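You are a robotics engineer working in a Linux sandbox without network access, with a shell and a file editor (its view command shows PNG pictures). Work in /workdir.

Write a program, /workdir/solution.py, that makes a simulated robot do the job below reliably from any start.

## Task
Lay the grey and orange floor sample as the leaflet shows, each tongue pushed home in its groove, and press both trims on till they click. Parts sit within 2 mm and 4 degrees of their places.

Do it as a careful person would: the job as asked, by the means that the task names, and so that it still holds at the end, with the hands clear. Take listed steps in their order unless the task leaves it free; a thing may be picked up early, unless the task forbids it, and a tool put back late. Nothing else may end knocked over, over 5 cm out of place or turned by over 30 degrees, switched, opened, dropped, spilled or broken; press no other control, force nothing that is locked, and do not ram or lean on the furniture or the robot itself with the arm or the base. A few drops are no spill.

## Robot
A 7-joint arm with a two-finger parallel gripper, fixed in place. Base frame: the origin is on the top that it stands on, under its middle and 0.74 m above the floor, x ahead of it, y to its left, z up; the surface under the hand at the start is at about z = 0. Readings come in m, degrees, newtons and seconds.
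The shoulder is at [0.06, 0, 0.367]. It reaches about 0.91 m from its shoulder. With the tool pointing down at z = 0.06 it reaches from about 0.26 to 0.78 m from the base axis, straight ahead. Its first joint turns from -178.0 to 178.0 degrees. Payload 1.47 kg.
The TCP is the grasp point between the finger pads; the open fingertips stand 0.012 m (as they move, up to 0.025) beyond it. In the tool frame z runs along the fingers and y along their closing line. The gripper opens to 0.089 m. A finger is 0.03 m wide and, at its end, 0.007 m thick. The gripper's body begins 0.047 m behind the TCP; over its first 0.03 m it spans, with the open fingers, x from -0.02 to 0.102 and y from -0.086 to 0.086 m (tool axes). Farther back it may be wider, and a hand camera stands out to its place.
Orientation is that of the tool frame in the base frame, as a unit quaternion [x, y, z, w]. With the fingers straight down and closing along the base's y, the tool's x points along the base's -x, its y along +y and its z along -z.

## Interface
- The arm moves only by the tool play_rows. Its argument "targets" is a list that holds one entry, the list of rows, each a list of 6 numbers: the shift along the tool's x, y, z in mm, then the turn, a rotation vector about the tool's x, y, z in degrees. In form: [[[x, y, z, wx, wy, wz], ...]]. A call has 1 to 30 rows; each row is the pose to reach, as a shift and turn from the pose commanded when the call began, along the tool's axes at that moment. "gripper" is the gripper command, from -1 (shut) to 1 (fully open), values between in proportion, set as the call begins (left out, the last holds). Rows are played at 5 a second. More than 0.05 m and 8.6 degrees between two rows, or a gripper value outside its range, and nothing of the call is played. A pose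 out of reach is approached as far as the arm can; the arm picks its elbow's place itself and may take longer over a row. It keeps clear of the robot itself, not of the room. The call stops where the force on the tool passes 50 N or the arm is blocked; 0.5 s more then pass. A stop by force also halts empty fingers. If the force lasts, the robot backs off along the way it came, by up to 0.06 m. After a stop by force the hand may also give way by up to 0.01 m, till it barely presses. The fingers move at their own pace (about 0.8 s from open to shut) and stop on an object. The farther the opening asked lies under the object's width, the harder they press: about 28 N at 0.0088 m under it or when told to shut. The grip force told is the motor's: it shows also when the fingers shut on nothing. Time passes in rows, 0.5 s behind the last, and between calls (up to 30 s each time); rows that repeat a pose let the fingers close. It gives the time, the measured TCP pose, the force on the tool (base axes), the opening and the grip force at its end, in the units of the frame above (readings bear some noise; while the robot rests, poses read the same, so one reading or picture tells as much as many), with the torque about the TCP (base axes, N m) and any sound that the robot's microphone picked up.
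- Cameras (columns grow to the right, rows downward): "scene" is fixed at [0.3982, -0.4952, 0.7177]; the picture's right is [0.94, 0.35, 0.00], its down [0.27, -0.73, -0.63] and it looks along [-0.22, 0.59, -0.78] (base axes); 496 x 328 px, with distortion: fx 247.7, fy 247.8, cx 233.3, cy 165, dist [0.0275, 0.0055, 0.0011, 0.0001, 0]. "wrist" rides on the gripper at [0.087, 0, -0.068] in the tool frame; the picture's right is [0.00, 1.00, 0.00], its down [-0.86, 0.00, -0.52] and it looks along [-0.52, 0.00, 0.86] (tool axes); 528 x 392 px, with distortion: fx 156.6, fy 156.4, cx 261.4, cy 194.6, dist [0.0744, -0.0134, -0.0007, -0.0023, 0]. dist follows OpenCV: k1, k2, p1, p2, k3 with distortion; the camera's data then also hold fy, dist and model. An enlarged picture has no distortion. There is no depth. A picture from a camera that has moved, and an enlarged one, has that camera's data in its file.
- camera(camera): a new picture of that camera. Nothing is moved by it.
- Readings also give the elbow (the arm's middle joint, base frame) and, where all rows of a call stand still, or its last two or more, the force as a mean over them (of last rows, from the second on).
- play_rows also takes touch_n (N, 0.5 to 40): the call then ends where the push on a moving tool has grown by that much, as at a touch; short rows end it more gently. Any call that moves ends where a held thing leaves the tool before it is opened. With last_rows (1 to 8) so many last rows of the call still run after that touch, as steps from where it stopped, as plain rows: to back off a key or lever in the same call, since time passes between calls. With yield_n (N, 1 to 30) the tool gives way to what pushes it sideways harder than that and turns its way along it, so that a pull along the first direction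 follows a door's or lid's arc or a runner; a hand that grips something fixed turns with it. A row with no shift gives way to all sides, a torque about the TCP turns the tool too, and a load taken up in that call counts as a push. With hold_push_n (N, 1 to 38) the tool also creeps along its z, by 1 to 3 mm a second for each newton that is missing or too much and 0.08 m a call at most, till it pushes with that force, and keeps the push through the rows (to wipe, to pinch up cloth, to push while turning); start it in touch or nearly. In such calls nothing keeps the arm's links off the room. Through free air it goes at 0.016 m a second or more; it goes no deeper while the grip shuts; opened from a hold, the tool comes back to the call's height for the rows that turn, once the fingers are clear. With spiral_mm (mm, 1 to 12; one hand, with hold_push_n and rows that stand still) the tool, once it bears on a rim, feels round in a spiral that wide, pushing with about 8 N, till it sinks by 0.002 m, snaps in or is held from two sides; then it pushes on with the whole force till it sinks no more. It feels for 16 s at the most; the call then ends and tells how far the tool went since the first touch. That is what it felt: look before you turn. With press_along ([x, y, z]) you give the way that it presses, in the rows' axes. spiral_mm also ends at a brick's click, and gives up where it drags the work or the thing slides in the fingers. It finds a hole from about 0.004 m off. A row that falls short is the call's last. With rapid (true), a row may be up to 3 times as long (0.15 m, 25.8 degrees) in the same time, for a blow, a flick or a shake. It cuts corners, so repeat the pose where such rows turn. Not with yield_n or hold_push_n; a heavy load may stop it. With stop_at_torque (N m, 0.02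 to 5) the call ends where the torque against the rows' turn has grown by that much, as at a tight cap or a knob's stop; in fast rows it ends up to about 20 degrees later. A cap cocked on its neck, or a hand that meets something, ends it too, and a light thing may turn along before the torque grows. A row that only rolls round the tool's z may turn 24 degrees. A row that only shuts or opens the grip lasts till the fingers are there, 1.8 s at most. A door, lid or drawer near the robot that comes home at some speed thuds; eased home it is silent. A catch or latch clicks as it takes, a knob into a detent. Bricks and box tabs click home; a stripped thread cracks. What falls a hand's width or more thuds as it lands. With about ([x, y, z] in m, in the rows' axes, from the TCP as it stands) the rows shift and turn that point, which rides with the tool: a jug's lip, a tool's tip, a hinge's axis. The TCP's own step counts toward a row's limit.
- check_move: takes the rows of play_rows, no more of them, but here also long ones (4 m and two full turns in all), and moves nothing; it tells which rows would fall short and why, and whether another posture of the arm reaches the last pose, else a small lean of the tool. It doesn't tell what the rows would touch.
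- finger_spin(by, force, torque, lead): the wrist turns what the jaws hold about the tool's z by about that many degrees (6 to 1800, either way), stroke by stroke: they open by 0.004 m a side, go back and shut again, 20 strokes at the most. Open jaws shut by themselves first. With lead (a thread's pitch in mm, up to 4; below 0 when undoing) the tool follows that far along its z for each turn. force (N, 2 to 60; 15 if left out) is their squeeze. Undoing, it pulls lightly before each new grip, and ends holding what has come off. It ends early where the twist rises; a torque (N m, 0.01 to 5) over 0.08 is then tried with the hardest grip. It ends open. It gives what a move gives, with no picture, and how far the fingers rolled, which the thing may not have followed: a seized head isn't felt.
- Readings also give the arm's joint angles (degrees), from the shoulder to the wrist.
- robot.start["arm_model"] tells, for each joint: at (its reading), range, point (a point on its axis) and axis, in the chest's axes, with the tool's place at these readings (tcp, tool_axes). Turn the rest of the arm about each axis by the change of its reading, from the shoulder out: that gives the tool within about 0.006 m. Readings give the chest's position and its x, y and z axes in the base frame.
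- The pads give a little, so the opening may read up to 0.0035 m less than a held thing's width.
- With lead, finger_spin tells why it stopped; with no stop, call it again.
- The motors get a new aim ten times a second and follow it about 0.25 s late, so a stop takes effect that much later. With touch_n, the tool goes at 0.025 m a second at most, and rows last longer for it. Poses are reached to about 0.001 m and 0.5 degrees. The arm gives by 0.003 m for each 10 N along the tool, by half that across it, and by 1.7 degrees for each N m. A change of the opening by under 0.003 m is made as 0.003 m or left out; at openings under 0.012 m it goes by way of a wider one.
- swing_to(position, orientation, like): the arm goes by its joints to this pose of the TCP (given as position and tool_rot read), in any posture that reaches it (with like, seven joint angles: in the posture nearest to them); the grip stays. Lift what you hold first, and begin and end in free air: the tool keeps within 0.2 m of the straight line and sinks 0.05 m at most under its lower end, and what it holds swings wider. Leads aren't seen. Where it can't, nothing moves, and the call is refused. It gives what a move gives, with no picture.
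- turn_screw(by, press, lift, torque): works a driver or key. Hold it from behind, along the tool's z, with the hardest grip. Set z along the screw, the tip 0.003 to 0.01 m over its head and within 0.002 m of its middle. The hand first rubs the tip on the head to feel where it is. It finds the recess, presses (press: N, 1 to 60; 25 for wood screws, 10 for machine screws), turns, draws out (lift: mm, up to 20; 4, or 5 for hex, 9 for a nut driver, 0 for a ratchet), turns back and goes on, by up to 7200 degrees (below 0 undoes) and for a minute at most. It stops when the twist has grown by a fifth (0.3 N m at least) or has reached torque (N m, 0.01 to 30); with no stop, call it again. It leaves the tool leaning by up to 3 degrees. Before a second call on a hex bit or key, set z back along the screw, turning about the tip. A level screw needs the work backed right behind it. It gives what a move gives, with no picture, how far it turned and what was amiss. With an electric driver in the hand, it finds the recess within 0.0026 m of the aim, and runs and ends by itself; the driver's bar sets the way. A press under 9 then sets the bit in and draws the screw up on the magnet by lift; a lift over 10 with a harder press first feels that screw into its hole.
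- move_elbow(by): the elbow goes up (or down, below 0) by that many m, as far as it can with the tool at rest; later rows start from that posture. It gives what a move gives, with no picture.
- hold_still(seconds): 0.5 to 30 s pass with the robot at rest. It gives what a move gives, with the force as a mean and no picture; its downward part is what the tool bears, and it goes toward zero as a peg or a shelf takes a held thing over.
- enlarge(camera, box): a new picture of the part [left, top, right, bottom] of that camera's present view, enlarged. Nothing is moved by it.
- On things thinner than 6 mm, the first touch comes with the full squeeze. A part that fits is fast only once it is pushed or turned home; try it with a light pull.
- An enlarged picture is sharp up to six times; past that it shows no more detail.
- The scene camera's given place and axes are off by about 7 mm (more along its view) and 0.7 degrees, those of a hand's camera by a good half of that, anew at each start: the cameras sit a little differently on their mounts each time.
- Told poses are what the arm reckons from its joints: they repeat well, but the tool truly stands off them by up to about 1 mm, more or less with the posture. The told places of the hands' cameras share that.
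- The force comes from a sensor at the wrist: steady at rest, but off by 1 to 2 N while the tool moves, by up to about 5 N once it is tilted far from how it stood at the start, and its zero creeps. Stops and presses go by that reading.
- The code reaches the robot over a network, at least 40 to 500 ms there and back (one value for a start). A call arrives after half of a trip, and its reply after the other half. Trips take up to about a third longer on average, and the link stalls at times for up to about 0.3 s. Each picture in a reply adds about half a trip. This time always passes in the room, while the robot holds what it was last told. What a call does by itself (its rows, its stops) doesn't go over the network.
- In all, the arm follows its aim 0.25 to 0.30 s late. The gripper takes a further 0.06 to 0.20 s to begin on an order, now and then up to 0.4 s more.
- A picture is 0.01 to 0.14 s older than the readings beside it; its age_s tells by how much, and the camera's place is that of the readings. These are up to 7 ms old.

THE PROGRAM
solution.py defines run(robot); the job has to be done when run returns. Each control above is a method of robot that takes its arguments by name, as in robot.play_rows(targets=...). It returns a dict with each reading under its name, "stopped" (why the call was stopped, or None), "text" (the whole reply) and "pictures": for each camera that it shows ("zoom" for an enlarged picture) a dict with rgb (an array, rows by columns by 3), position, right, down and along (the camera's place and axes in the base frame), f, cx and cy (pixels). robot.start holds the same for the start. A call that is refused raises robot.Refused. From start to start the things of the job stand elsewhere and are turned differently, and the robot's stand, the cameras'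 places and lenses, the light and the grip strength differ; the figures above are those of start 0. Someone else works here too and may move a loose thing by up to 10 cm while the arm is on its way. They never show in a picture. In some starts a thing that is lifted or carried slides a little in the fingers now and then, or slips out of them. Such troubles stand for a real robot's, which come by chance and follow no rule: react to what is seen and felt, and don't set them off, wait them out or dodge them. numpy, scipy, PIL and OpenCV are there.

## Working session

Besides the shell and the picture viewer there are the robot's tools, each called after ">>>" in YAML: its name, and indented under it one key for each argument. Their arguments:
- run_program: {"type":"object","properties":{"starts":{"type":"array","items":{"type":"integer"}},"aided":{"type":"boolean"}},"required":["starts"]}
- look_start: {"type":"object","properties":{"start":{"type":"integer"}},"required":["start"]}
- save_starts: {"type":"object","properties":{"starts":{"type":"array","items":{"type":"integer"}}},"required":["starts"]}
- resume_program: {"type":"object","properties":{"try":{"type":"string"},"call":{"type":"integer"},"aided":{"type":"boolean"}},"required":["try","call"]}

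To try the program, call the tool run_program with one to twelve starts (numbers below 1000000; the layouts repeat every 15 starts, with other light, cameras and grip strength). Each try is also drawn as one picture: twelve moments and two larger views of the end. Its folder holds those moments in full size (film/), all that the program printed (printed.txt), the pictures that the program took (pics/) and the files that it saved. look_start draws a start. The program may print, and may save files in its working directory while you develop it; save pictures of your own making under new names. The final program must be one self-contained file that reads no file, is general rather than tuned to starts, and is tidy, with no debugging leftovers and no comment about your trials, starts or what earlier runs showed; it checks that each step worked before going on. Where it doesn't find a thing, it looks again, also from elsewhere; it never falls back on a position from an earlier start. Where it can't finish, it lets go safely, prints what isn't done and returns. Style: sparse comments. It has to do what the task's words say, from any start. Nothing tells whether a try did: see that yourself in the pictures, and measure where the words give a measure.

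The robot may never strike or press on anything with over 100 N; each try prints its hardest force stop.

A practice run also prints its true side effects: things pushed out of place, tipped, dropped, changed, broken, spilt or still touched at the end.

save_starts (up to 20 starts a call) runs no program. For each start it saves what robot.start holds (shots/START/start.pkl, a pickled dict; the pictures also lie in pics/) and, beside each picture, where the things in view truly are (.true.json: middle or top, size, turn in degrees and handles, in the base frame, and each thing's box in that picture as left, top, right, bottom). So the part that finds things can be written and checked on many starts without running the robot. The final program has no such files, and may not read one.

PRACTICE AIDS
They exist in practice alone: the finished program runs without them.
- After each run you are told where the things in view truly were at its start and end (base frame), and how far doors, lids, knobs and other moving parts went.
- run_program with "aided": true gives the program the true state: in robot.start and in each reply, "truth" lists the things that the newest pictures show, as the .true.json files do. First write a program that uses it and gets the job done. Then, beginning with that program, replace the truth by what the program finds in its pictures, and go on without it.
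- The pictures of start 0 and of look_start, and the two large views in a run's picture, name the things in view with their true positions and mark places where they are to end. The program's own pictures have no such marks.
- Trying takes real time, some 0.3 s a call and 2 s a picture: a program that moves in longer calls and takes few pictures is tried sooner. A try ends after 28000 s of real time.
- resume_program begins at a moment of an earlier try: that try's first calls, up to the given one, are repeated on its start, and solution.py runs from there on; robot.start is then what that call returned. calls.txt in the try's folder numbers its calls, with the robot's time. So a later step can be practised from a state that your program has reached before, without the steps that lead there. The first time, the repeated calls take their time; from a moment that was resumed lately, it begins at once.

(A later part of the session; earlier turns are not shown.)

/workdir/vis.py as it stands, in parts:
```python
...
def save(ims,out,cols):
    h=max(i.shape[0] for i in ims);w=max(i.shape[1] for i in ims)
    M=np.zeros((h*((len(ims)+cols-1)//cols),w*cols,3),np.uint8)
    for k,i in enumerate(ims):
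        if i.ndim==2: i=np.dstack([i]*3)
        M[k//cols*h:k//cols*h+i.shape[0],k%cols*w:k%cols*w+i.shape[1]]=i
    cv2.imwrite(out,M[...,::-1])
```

>>> run_program:
  starts: [15,17,19,7,8,24,25,27,29]
  aided: true

```text
start 15: the program crashed; ended at 14 s after 18 calls; force stops 0; side effects: none; picture: runs/012_start15/film.png
truly, at the start (base frame, m): sample board middle [0.398, 0.088, 0.017], turned 48.0 degrees; orange floor block middle [0.241, -0.097, 0.011], turned -135.0 degrees; orange floor block middle [0.168, -0.165, 0.011], turned -45.0 degrees; grey floor block middle [0.651, 0.314, 0.011], turned -135.0 degrees; grey floor block middle [0.58, 0.243, 0.011], turned -135.0 degrees; orange floor block middle [0.304, -0.165, 0.011], turned 135.0 degrees; orange floor block middle [0.299, -0.33, 0.011], turned 23.0 degrees; grey floor block middle [0.714, 0.25, 0.011], turned -45.0 degrees; grey floor block middle [0.646, 0.177, 0.011], turned -135.0 degrees; orange floor block middle [0.37, -0.231, 0.011], turned 135.0 degrees; long edge trim middle [0.728, 0.163, 0.011], turned -135.0 degrees; short edge trim middle [0.765, 0.126, 0.011], turned -45.0 degrees; trim tray middle [0.679, 0.212, 0.006], turned -135.0 degrees
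truly, at the end (base frame, m): sample board middle [0.398, 0.088, 0.017], turned 48.0 degrees; orange floor block middle [0.241, -0.097, 0.011], turned -135.0 degrees; orange floor block middle [0.168, -0.165, 0.011], turned -45.0 degrees; grey floor block middle [0.651, 0.314, 0.011], turned -135.0 degrees; grey floor block middle [0.58, 0.243, 0.011], turned -135.0 degrees; orange floor block middle [0.304, -0.165, 0.011], turned 135.0 degrees; orange floor block middle [0.299, -0.33, 0.011], turned 23.0 degrees; grey floor block middle [0.714, 0.25, 0.011], turned -45.0 degrees; grey floor block middle [0.646, 0.177, 0.011], turned -135.0 degrees; orange floor block middle [0.37, -0.231, 0.011], turned 135.0 degrees; long edge trim middle [0.728, 0.163, 0.011], turned -135.0 degrees; short edge trim middle [0.765, 0.126, 0.011], turned -45.0 degrees; block tray middle [0.269, -0.198, 0.006], turned -135.0 degrees
Traceback (most recent call last):
  File "solution.py", line 345, in run
    a.leaflet=Lf
              ^^
UnboundLocalError: cannot access local variable 'Lf' where it is not associated with a value

start 17: the program ran to its end; ended at 93 s after 83 calls; force stops 0; side effects: none; picture: runs/012_start17/film.png
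truly, at the start (base frame, m): sample board middle [0.508, 0.01, 0.017], turned -133.0 degrees; orange floor block middle [0.276, -0.061, 0.011], turned -135.0 degrees; orange floor block middle [0.242, -0.188, 0.011], turned 94.0 degrees; grey floor block middle [0.686, 0.349, 0.011], turned -135.0 degrees; grey floor block middle [0.615, 0.278, 0.011], turned -135.0 degrees; orange floor block middle [0.339, -0.13, 0.011], turned 135.0 degrees; orange floor block middle [0.294, -0.264, 0.011], turned -28.0 degrees; grey floor block middle [0.774, 0.307, 0.011], turned -67.0 degrees; grey floor block middle [0.681, 0.212, 0.011], turned -135.0 degrees; orange floor block middle [0.405, -0.195, 0.011], turned 135.0 degrees; long edge trim middle [0.764, 0.198, 0.011], turned -135.0 degrees; short edge trim middle [0.8, 0.162, 0.011], turned -45.0 degrees; floor sample leaflet middle [0.688, -0.156, 0.133], turned -135.0 degrees; block tray middle [0.304, -0.163, 0.006], turned -135.0 degrees
truly, at the end (base frame, m): sample board middle [0.508, 0.01, 0.017], turned -133.0 degrees; orange floor block middle [0.276, -0.061, 0.011], turned -135.0 degrees; orange floor block middle [0.242, -0.188, 0.011], turned 94.0 degrees; grey floor block middle [0.686, 0.349, 0.011], turned -135.0 degrees; grey floor block middle [0.615, 0.278, 0.011], turned -135.0 degrees; orange floor block middle [0.339, -0.13, 0.011], turned 135.0 degrees; orange floor block middle [0.294, -0.264, 0.011], turned -28.0 degrees; grey floor block middle [0.774, 0.307, 0.011], turned -67.0 degrees; grey floor block middle [0.681, 0.212, 0.011], turned -135.0 degrees; orange floor block middle [0.405, -0.195, 0.011], turned 135.0 degrees; long edge trim middle [0.764, 0.198, 0.011], turned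 -135.0 degrees; short edge trim middle [0.8, 0.162, 0.011], turned -45.0 degrees; trim tray middle [0.714, 0.248, 0.006], turned -135.0 degrees; floor sample leaflet middle [0.688, -0.156, 0.133], turned -135.0 degrees

start 19: the program ran to its end; ended at 100 s after 83 calls; force stops 0; side effects: none; picture: runs/012_start19/film.png
truly, at the start (base frame, m): sample board middle [0.388, -0.278, 0.017], turned -105.0 degrees; orange floor block middle [0.152, -0.239, 0.011], turned 180.0 degrees; orange floor block middle [0.02, -0.436, 0.011], turned 171.0 degrees; grey floor block middle [0.735, -0.23, 0.011], turned 180.0 degrees; grey floor block middle [0.635, -0.229, 0.011], turned 180.0 degrees; orange floor block middle [0.148, -0.332, 0.011], turned 90.0 degrees; orange floor block middle [0.052, -0.332, 0.011], turned 180.0 degrees; grey floor block middle [0.718, -0.311, 0.011], turned 175.0 degrees; grey floor block middle [0.634, -0.322, 0.011], turned 180.0 degrees; orange floor block middle [0.148, -0.425, 0.011], turned 90.0 degrees; long edge trim middle [0.682, -0.391, 0.011], turned 180.0 degrees; short edge trim middle [0.682, -0.443, 0.011], turned -90.0 degrees; block tray middle [0.1, -0.33, 0.006], turned 180.0 degrees; teal t-shirt middle [-0.039, -0.619, 0.035], its own corners (two of the hem, then the upper outer ends) [[-0.099, -0.643, 0.001], [-0.048, -0.596, 0.001], [0.067, -0.63, 0.001], [-0.014, -0.658, 0.001]], the middle of its top edge [-0.023, -0.64, 0.077], 17% lying open; floor sample leaflet middle [0.367, -0.603, 0.133], turned -180.0 degrees
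truly, at the end (base frame, m): sample board middle [0.388, -0.278, 0.017], turned -105.0 degrees; orange floor block middle [0.152, -0.239, 0.011], turned 180.0 degrees; orange floor block middle [0.02, -0.436, 0.011], turned 171.0 degrees; grey floor block middle [0.735, -0.23, 0.011], turned 180.0 degrees; grey floor block middle [0.635, -0.229, 0.011], turned 180.0 degrees; orange floor block middle [0.148, -0.332, 0.011], turned 90.0 degrees; orange floor block middle [0.052, -0.332, 0.011], turned 180.0 degrees; grey floor block middle [0.718, -0.311, 0.011], turned 175.0 degrees; grey floor block middle [0.634, -0.322, 0.011], turned 180.0 degrees; orange floor block middle [0.148, -0.425, 0.011], turned 90.0 degrees; long edge trim middle [0.682, -0.391, 0.011], turned 180.0 degrees; short edge trim middle [0.682, -0.443, 0.011], turned -90.0 degrees; trim tray middle [0.683, -0.321, 0.006], turned 180.0 degrees; floor sample leaflet middle [0.367, -0.603, 0.133], turned -180.0 degrees

start 7: the program ran to its end; ended at 92 s after 83 calls; force stops 0; side effects: none; picture: runs/012_start7/film.png
truly, at the start (base frame, m): sample board middle [0.382, -0.248, 0.017], turned 4.0 degrees; orange floor block middle [0.152, -0.189, 0.011], turned 180.0 degrees; orange floor block middle [0.052, -0.185, 0.011], turned -90.0 degrees; grey floor block middle [0.732, -0.189, 0.011], turned 180.0 degrees; grey floor block middle [0.632, -0.189, 0.011], turned 180.0 degrees; orange floor block middle [0.148, -0.282, 0.011], turned 90.0 degrees; orange floor block middle [0.016, -0.35, 0.011], turned 130.0 degrees; grey floor block middle [0.732, -0.278, 0.011], turned -90.0 degrees; grey floor block middle [0.632, -0.282, 0.011], turned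 180.0 degrees; orange floor block middle [0.148, -0.375, 0.011], turned 90.0 degrees; long edge trim middle [0.68, -0.35, 0.011], turned 180.0 degrees; short edge trim middle [0.68, -0.402, 0.011], turned -90.0 degrees; floor sample leaflet middle [0.367, -0.555, 0.133], turned -180.0 degrees; block tray middle [0.1, -0.28, 0.006], turned 180.0 degrees
truly, at the end (base frame, m): sample board middle [0.382, -0.248, 0.017], turned 4.0 degrees; orange floor block middle [0.152, -0.189, 0.011], turned 180.0 degrees; orange floor block middle [0.052, -0.185, 0.011], turned -90.0 degrees; grey floor block middle [0.732, -0.189, 0.011], turned 180.0 degrees; grey floor block middle [0.632, -0.189, 0.011], turned 180.0 degrees; orange floor block middle [0.148, -0.282, 0.011], turned 90.0 degrees; orange floor block middle [0.016, -0.35, 0.011], turned 130.0 degrees; grey floor block middle [0.732, -0.278, 0.011], turned -90.0 degrees; grey floor block middle [0.632, -0.282, 0.011], turned 180.0 degrees; orange floor block middle [0.148, -0.375, 0.011], turned 90.0 degrees; long edge trim middle [0.68, -0.35, 0.011], turned 180.0 degrees; short edge trim middle [0.68, -0.402, 0.011], turned -90.0 degrees; trim tray middle [0.68, -0.28, 0.006], turned 180.0 degrees; floor sample leaflet middle [0.367, -0.555, 0.133], turned -180.0 degrees

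start 8: the program ran to its end; ended at 82 s after 83 calls; force stops 0; side effects: none; picture: runs/012_start8/film.png
truly, at the start (base frame, m): sample board middle [0.339, -0.245, 0.017], turned 168.0 degrees; orange floor block middle [0.102, -0.189, 0.011], turned 180.0 degrees; orange floor block middle [0.002, -0.185, 0.011], turned -90.0 degrees; grey floor block middle [0.689, -0.18, 0.011], turned 178.0 degrees; grey floor block middle [0.589, -0.177, 0.011], turned 178.0 degrees; orange floor block middle [0.098, -0.282, 0.011], turned 90.0 degrees; orange floor block middle [0.01, -0.349, 0.011], turned 167.0 degrees; grey floor block middle [0.662, -0.261, 0.011], turned -169.0 degrees; grey floor block middle [0.586, -0.27, 0.011], turned 178.0 degrees; orange floor block middle [0.098, -0.375, 0.011], turned 90.0 degrees; long edge trim middle [0.632, -0.34, 0.011], turned 178.0 degrees; short edge trim middle [0.63, -0.392, 0.011], turned -92.0 degrees; floor sample leaflet middle [0.34, -0.55, 0.133], turned 180.0 degrees; block tray middle [0.05, -0.28, 0.006], turned 180.0 degrees; trim tray middle [0.634, -0.27, 0.006], turned 178.0 degrees
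truly, at the end (base frame, m): sample board middle [0.339, -0.245, 0.017], turned 168.0 degrees; orange floor block middle [0.102, -0.189, 0.011], turned 180.0 degrees; orange floor block middle [0.002, -0.185, 0.011], turned -90.0 degrees; grey floor block middle [0.689, -0.18, 0.011], turned 178.0 degrees; grey floor block middle [0.589, -0.177, 0.011], turned 178.0 degrees; orange floor block middle [0.098, -0.282, 0.011], turned 90.0 degrees; orange floor block middle [0.01, -0.349, 0.011], turned 167.0 degrees; grey floor block middle [0.662, -0.261, 0.011], turned -169.0 degrees; grey floor block middle [0.586, -0.27, 0.011], turned 178.0 degrees; orange floor block middle [0.098, -0.375, 0.011], turned 90.0 degrees; long edge trim middle [0.632, -0.34, 0.011], turned 178.0 degrees; short edge trim middle [0.63, -0.392, 0.011], turned -92.0 degrees; trim tray middle [0.634, -0.27, 0.006], turned 178.0 degrees; floor sample leaflet middle [0.34, -0.55, 0.133], turned 180.0 degrees

start 24: the program ran to its end; ended at 80 s after 82 calls; force stops 0; side effects: none; picture: runs/012_start24/film.png
truly, at the start (base frame, m): sample board middle [0.391, -0.338, 0.017], turned -82.0 degrees; orange floor block middle [0.152, -0.239, 0.011], turned 180.0 degrees; orange floor block middle [0.052, -0.235, 0.011], turned -90.0 degrees; grey floor block middle [0.732, -0.239, 0.011], turned 180.0 degrees; grey floor block middle [0.632, -0.239, 0.011], turned 180.0 degrees; orange floor block middle [0.148, -0.332, 0.011], turned 90.0 degrees; orange floor block middle [0.016, -0.343, 0.011], turned -20.0 degrees; grey floor block middle [0.773, -0.318, 0.011], turned 0.0 degrees; grey floor block middle [0.632, -0.332, 0.011], turned 180.0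 degrees; orange floor block middle [0.148, -0.425, 0.011], turned 90.0 degrees; long edge trim middle [0.68, -0.4, 0.011], turned 180.0 degrees; short edge trim middle [0.68, -0.452, 0.011], turned -90.0 degrees; block tray middle [0.1, -0.33, 0.006], turned 180.0 degrees; floor sample leaflet middle [0.39, -0.6, 0.133], turned 180.0 degrees
truly, at the end (base frame, m): sample board middle [0.391, -0.338, 0.017], turned -82.0 degrees; orange floor block middle [0.152, -0.239, 0.011], turned 180.0 degrees; orange floor block middle [0.052, -0.235, 0.011], turned -90.0 degrees; grey floor block middle [0.732, -0.239, 0.011], turned 180.0 degrees; grey floor block middle [0.632, -0.239, 0.011], turned 180.0 degrees; orange floor block middle [0.148, -0.332, 0.011], turned 90.0 degrees; orange floor block middle [0.016, -0.343, 0.011], turned -20.0 degrees; grey floor block middle [0.773, -0.318, 0.011], turned 0.0 degrees; grey floor block middle [0.632, -0.332, 0.011], turned 180.0 degrees; orange floor block middle [0.148, -0.425, 0.011], turned 90.0 degrees; long edge trim middle [0.68, -0.4, 0.011], turned 180.0 degrees; short edge trim middle [0.68, -0.452, 0.011], turned -90.0 degrees; trim tray middle [0.68, -0.33, 0.006], turned 180.0 degrees; floor sample leaflet middle [0.39, -0.6, 0.133], turned 180.0 degrees

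start 25: the program ran to its end; ended at 66 s after 78 calls; force stops 0; side effects: none; picture: runs/012_start25/film.png
truly, at the start (base frame, m): sample board middle [0.308, -0.178, 0.017], turned -53.0 degrees; orange floor block middle [0.064, -0.274, 0.011], turned -135.0 degrees; orange floor block middle [-0.009, -0.342, 0.011], turned -45.0 degrees; grey floor block middle [0.474, 0.137, 0.011], turned -135.0 degrees; grey floor block middle [0.403, 0.066, 0.011], turned -135.0 degrees; orange floor block middle [0.127, -0.342, 0.011], turned 135.0 degrees; orange floor block middle [0.057, -0.454, 0.011], turned -177.0 degrees; grey floor block middle [0.537, 0.073, 0.011], turned -45.0 degrees; grey floor block middle [0.469, 0.0, 0.011], turned -135.0 degrees; orange floor block middle [0.193, -0.408, 0.011], turned 135.0 degrees; long edge trim middle [0.552, -0.014, 0.011], turned -135.0 degrees; short edge trim middle [0.588, -0.051, 0.011], turned -45.0 degrees; trim tray middle [0.502, 0.036, 0.006], turned -135.0 degrees; floor sample leaflet middle [0.492, -0.359, 0.133], turned -135.0 degrees
truly, at the end (base frame, m): sample board middle [0.308, -0.178, 0.017], turned -53.0 degrees; orange floor block middle [0.064, -0.274, 0.011], turned -135.0 degrees; orange floor block middle [-0.009, -0.342, 0.011], turned -45.0 degrees; grey floor block middle [0.474, 0.137, 0.011], turned -135.0 degrees; grey floor block middle [0.403, 0.066, 0.011], turned -135.0 degrees; orange floor block middle [0.127, -0.342, 0.011], turned 135.0 degrees; orange floor block middle [0.057, -0.454, 0.011], turned -177.0 degrees; grey floor block middle [0.537, 0.073, 0.011], turned -45.0 degrees; grey floor block middle [0.469, 0.0, 0.011],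 turned -135.0 degrees; orange floor block middle [0.193, -0.408, 0.011], turned 135.0 degrees; long edge trim middle [0.552, -0.014, 0.011], turned -135.0 degrees; short edge trim middle [0.588, -0.051, 0.011], turned -45.0 degrees; trim tray middle [0.502, 0.036, 0.006], turned -135.0 degrees; floor sample leaflet middle [0.492, -0.359, 0.133], turned -135.0 degrees

start 27: the program ran to its end; ended at 65 s after 81 calls; force stops 0; side effects: none; picture: runs/012_start27/film.png
truly, at the start (base frame, m): sample board middle [0.324, 0.279, 0.017], turned -94.0 degrees; orange floor block middle [0.239, 0.052, 0.011], turned -90.0 degrees; orange floor block middle [0.282, -0.065, 0.011], turned 5.0 degrees; grey floor block middle [0.239, 0.632, 0.011], turned -90.0 degrees; grey floor block middle [0.239, 0.532, 0.011], turned -90.0 degrees; orange floor block middle [0.332, 0.048, 0.011], turned 180.0 degrees; orange floor block middle [0.371, -0.042, 0.011], turned -25.0 degrees; grey floor block middle [0.328, 0.632, 0.011], turned 0.0 degrees; grey floor block middle [0.332, 0.532, 0.011], turned -90.0 degrees; orange floor block middle [0.425, 0.048, 0.011], turned 180.0 degrees; long edge trim middle [0.4, 0.58, 0.011], turned -90.0 degrees; short edge trim middle [0.452, 0.58, 0.011], turned 0.0 degrees; trim tray middle [0.33, 0.58, 0.006], turned -90.0 degrees
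truly, at the end (base frame, m): sample board middle [0.324, 0.279, 0.017], turned -94.0 degrees; orange floor block middle [0.239, 0.052, 0.011], turned -90.0 degrees; orange floor block middle [0.282, -0.065, 0.011], turned 5.0 degrees; grey floor block middle [0.239, 0.632, 0.011], turned -90.0 degrees; grey floor block middle [0.239, 0.532, 0.011], turned -90.0 degrees; orange floor block middle [0.332, 0.048, 0.011], turned 180.0 degrees; orange floor block middle [0.371, -0.042, 0.011], turned -25.0 degrees; grey floor block middle [0.328, 0.632, 0.011], turned 0.0 degrees; grey floor block middle [0.332, 0.532, 0.011], turned -90.0 degrees; orange floor block middle [0.425, 0.048, 0.011], turned 180.0 degrees; long edge trim middle [0.4, 0.58, 0.011], turned -90.0 degrees; short edge trim middle [0.452, 0.58, 0.011], turned 0.0 degrees; trim tray middle [0.33, 0.58, 0.006], turned -90.0 degrees; floor sample leaflet middle [0.6, 0.29, 0.133], turned -90.0 degrees

start 29: the program ran to its end; ended at 63 s after 81 calls; force stops 0; side effects: none; picture: runs/012_start29/film.png
truly, at the start (base frame, m): sample board middle [0.327, -0.251, 0.017], turned 88.0 degrees; orange floor block middle [0.102, -0.239, 0.011], turned 180.0 degrees; orange floor block middle [0.002, -0.235, 0.011], turned -90.0 degrees; grey floor block middle [0.687, -0.226, 0.011], turned 179.0 degrees; grey floor block middle [0.587, -0.225, 0.011], turned 179.0 degrees; orange floor block middle [0.098, -0.332, 0.011], turned 90.0 degrees; orange floor block middle [0.01, -0.445, 0.011], turned 60.0 degrees; grey floor block middle [0.7, -0.304, 0.011], turned 12.0 degrees; grey floor block middle [0.585, -0.318, 0.011], turned 179.0 degrees; orange floor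 block middle [0.098, -0.425, 0.011], turned 90.0 degrees; long edge trim middle [0.633, -0.387, 0.011], turned 179.0 degrees; short edge trim middle [0.632, -0.439, 0.011], turned -91.0 degrees; trim tray middle [0.634, -0.317, 0.006], turned 179.0 degrees
truly, at the end (base frame, m): sample board middle [0.327, -0.251, 0.017], turned 88.0 degrees; orange floor block middle [0.102, -0.239, 0.011], turned 180.0 degrees; orange floor block middle [0.002, -0.235, 0.011], turned -90.0 degrees; grey floor block middle [0.687, -0.226, 0.011], turned 179.0 degrees; grey floor block middle [0.587, -0.225, 0.011], turned 179.0 degrees; orange floor block middle [0.098, -0.332, 0.011], turned 90.0 degrees; orange floor block middle [0.01, -0.445, 0.011], turned 60.0 degrees; grey floor block middle [0.7, -0.304, 0.011], turned 12.0 degrees; grey floor block middle [0.585, -0.318, 0.011], turned 179.0 degrees; orange floor block middle [0.098, -0.425, 0.011], turned 90.0 degrees; long edge trim middle [0.633, -0.387, 0.011], turned 179.0 degrees; short edge trim middle [0.632, -0.439, 0.011], turned -91.0 degrees; trim tray middle [0.634, -0.317, 0.006], turned 179.0 degrees; floor sample leaflet middle [0.34, -0.6, 0.133], turned 180.0 degrees
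```

```bash
cd /workdir && cat > data.py <<'E'
import pickle,glob,numpy as np,cv2
from vis import save
def runs(pat='01[12]'):
    out={}
    for f in sorted(glob.glob(f'runs/{pat}_start*/log.pkl')):
        out[int(f.split('start')[1].split('/')[0])]=pickle.load(open(f,'rb'))
    return out
def tagged(L,t): return [l for l in L if l['tag']==t]
E
python -c "
from data import *
R=runs()
ims=[]
for s in (18,8,24,25):
    L=R[s][0]
    ims+=[l['pic']['rgb'] for l in tagged(L,'high')]+[tagged(L,'first')[0]['pic']['rgb']]
    print(s,[round(l['pic']['f']) for l in L])
save([cv2.resize(i,None,fx=.9,fy=.9) for i in ims],'v/a.png',4)
ims=[]
for s in (18,8,24,16):
    L=R[s][0]
    ims+=[l['pic']['rgb'] for l in tagged(L,'lowboard')[:2]+tagged(L,'scan')]
save([cv2.resize(i,None,fx=.9,fy=.9) for i in ims],'v/b.png',4)
"
```

```text
18 [169, 266, 169, 353, 169, 332, 169, 353, 262, 237, 212, 174, 269, 376, 380, 380, 376, 374, 256, 380, 395, 378, 395, 217, 252]
8 [169, 237, 169, 366, 169, 336, 169, 362, 286, 221, 222, 217, 259, 395, 376, 395, 380, 395, 269, 380, 380, 380, 380, 255, 258]
24 [169, 207, 169, 353, 169, 332, 169, 351, 283, 230, 256, 173, 259, 427, 395, 424, 395, 421, 259, 380, 380, 380, 380, 255, 257]
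25 [169, 176, 169, 395, 169, 367, 169, 402, 271, 236, 249, 234, 257, 378, 376, 380, 376, 380, 269, 380, 374, 376, 380, 254, 257]
```

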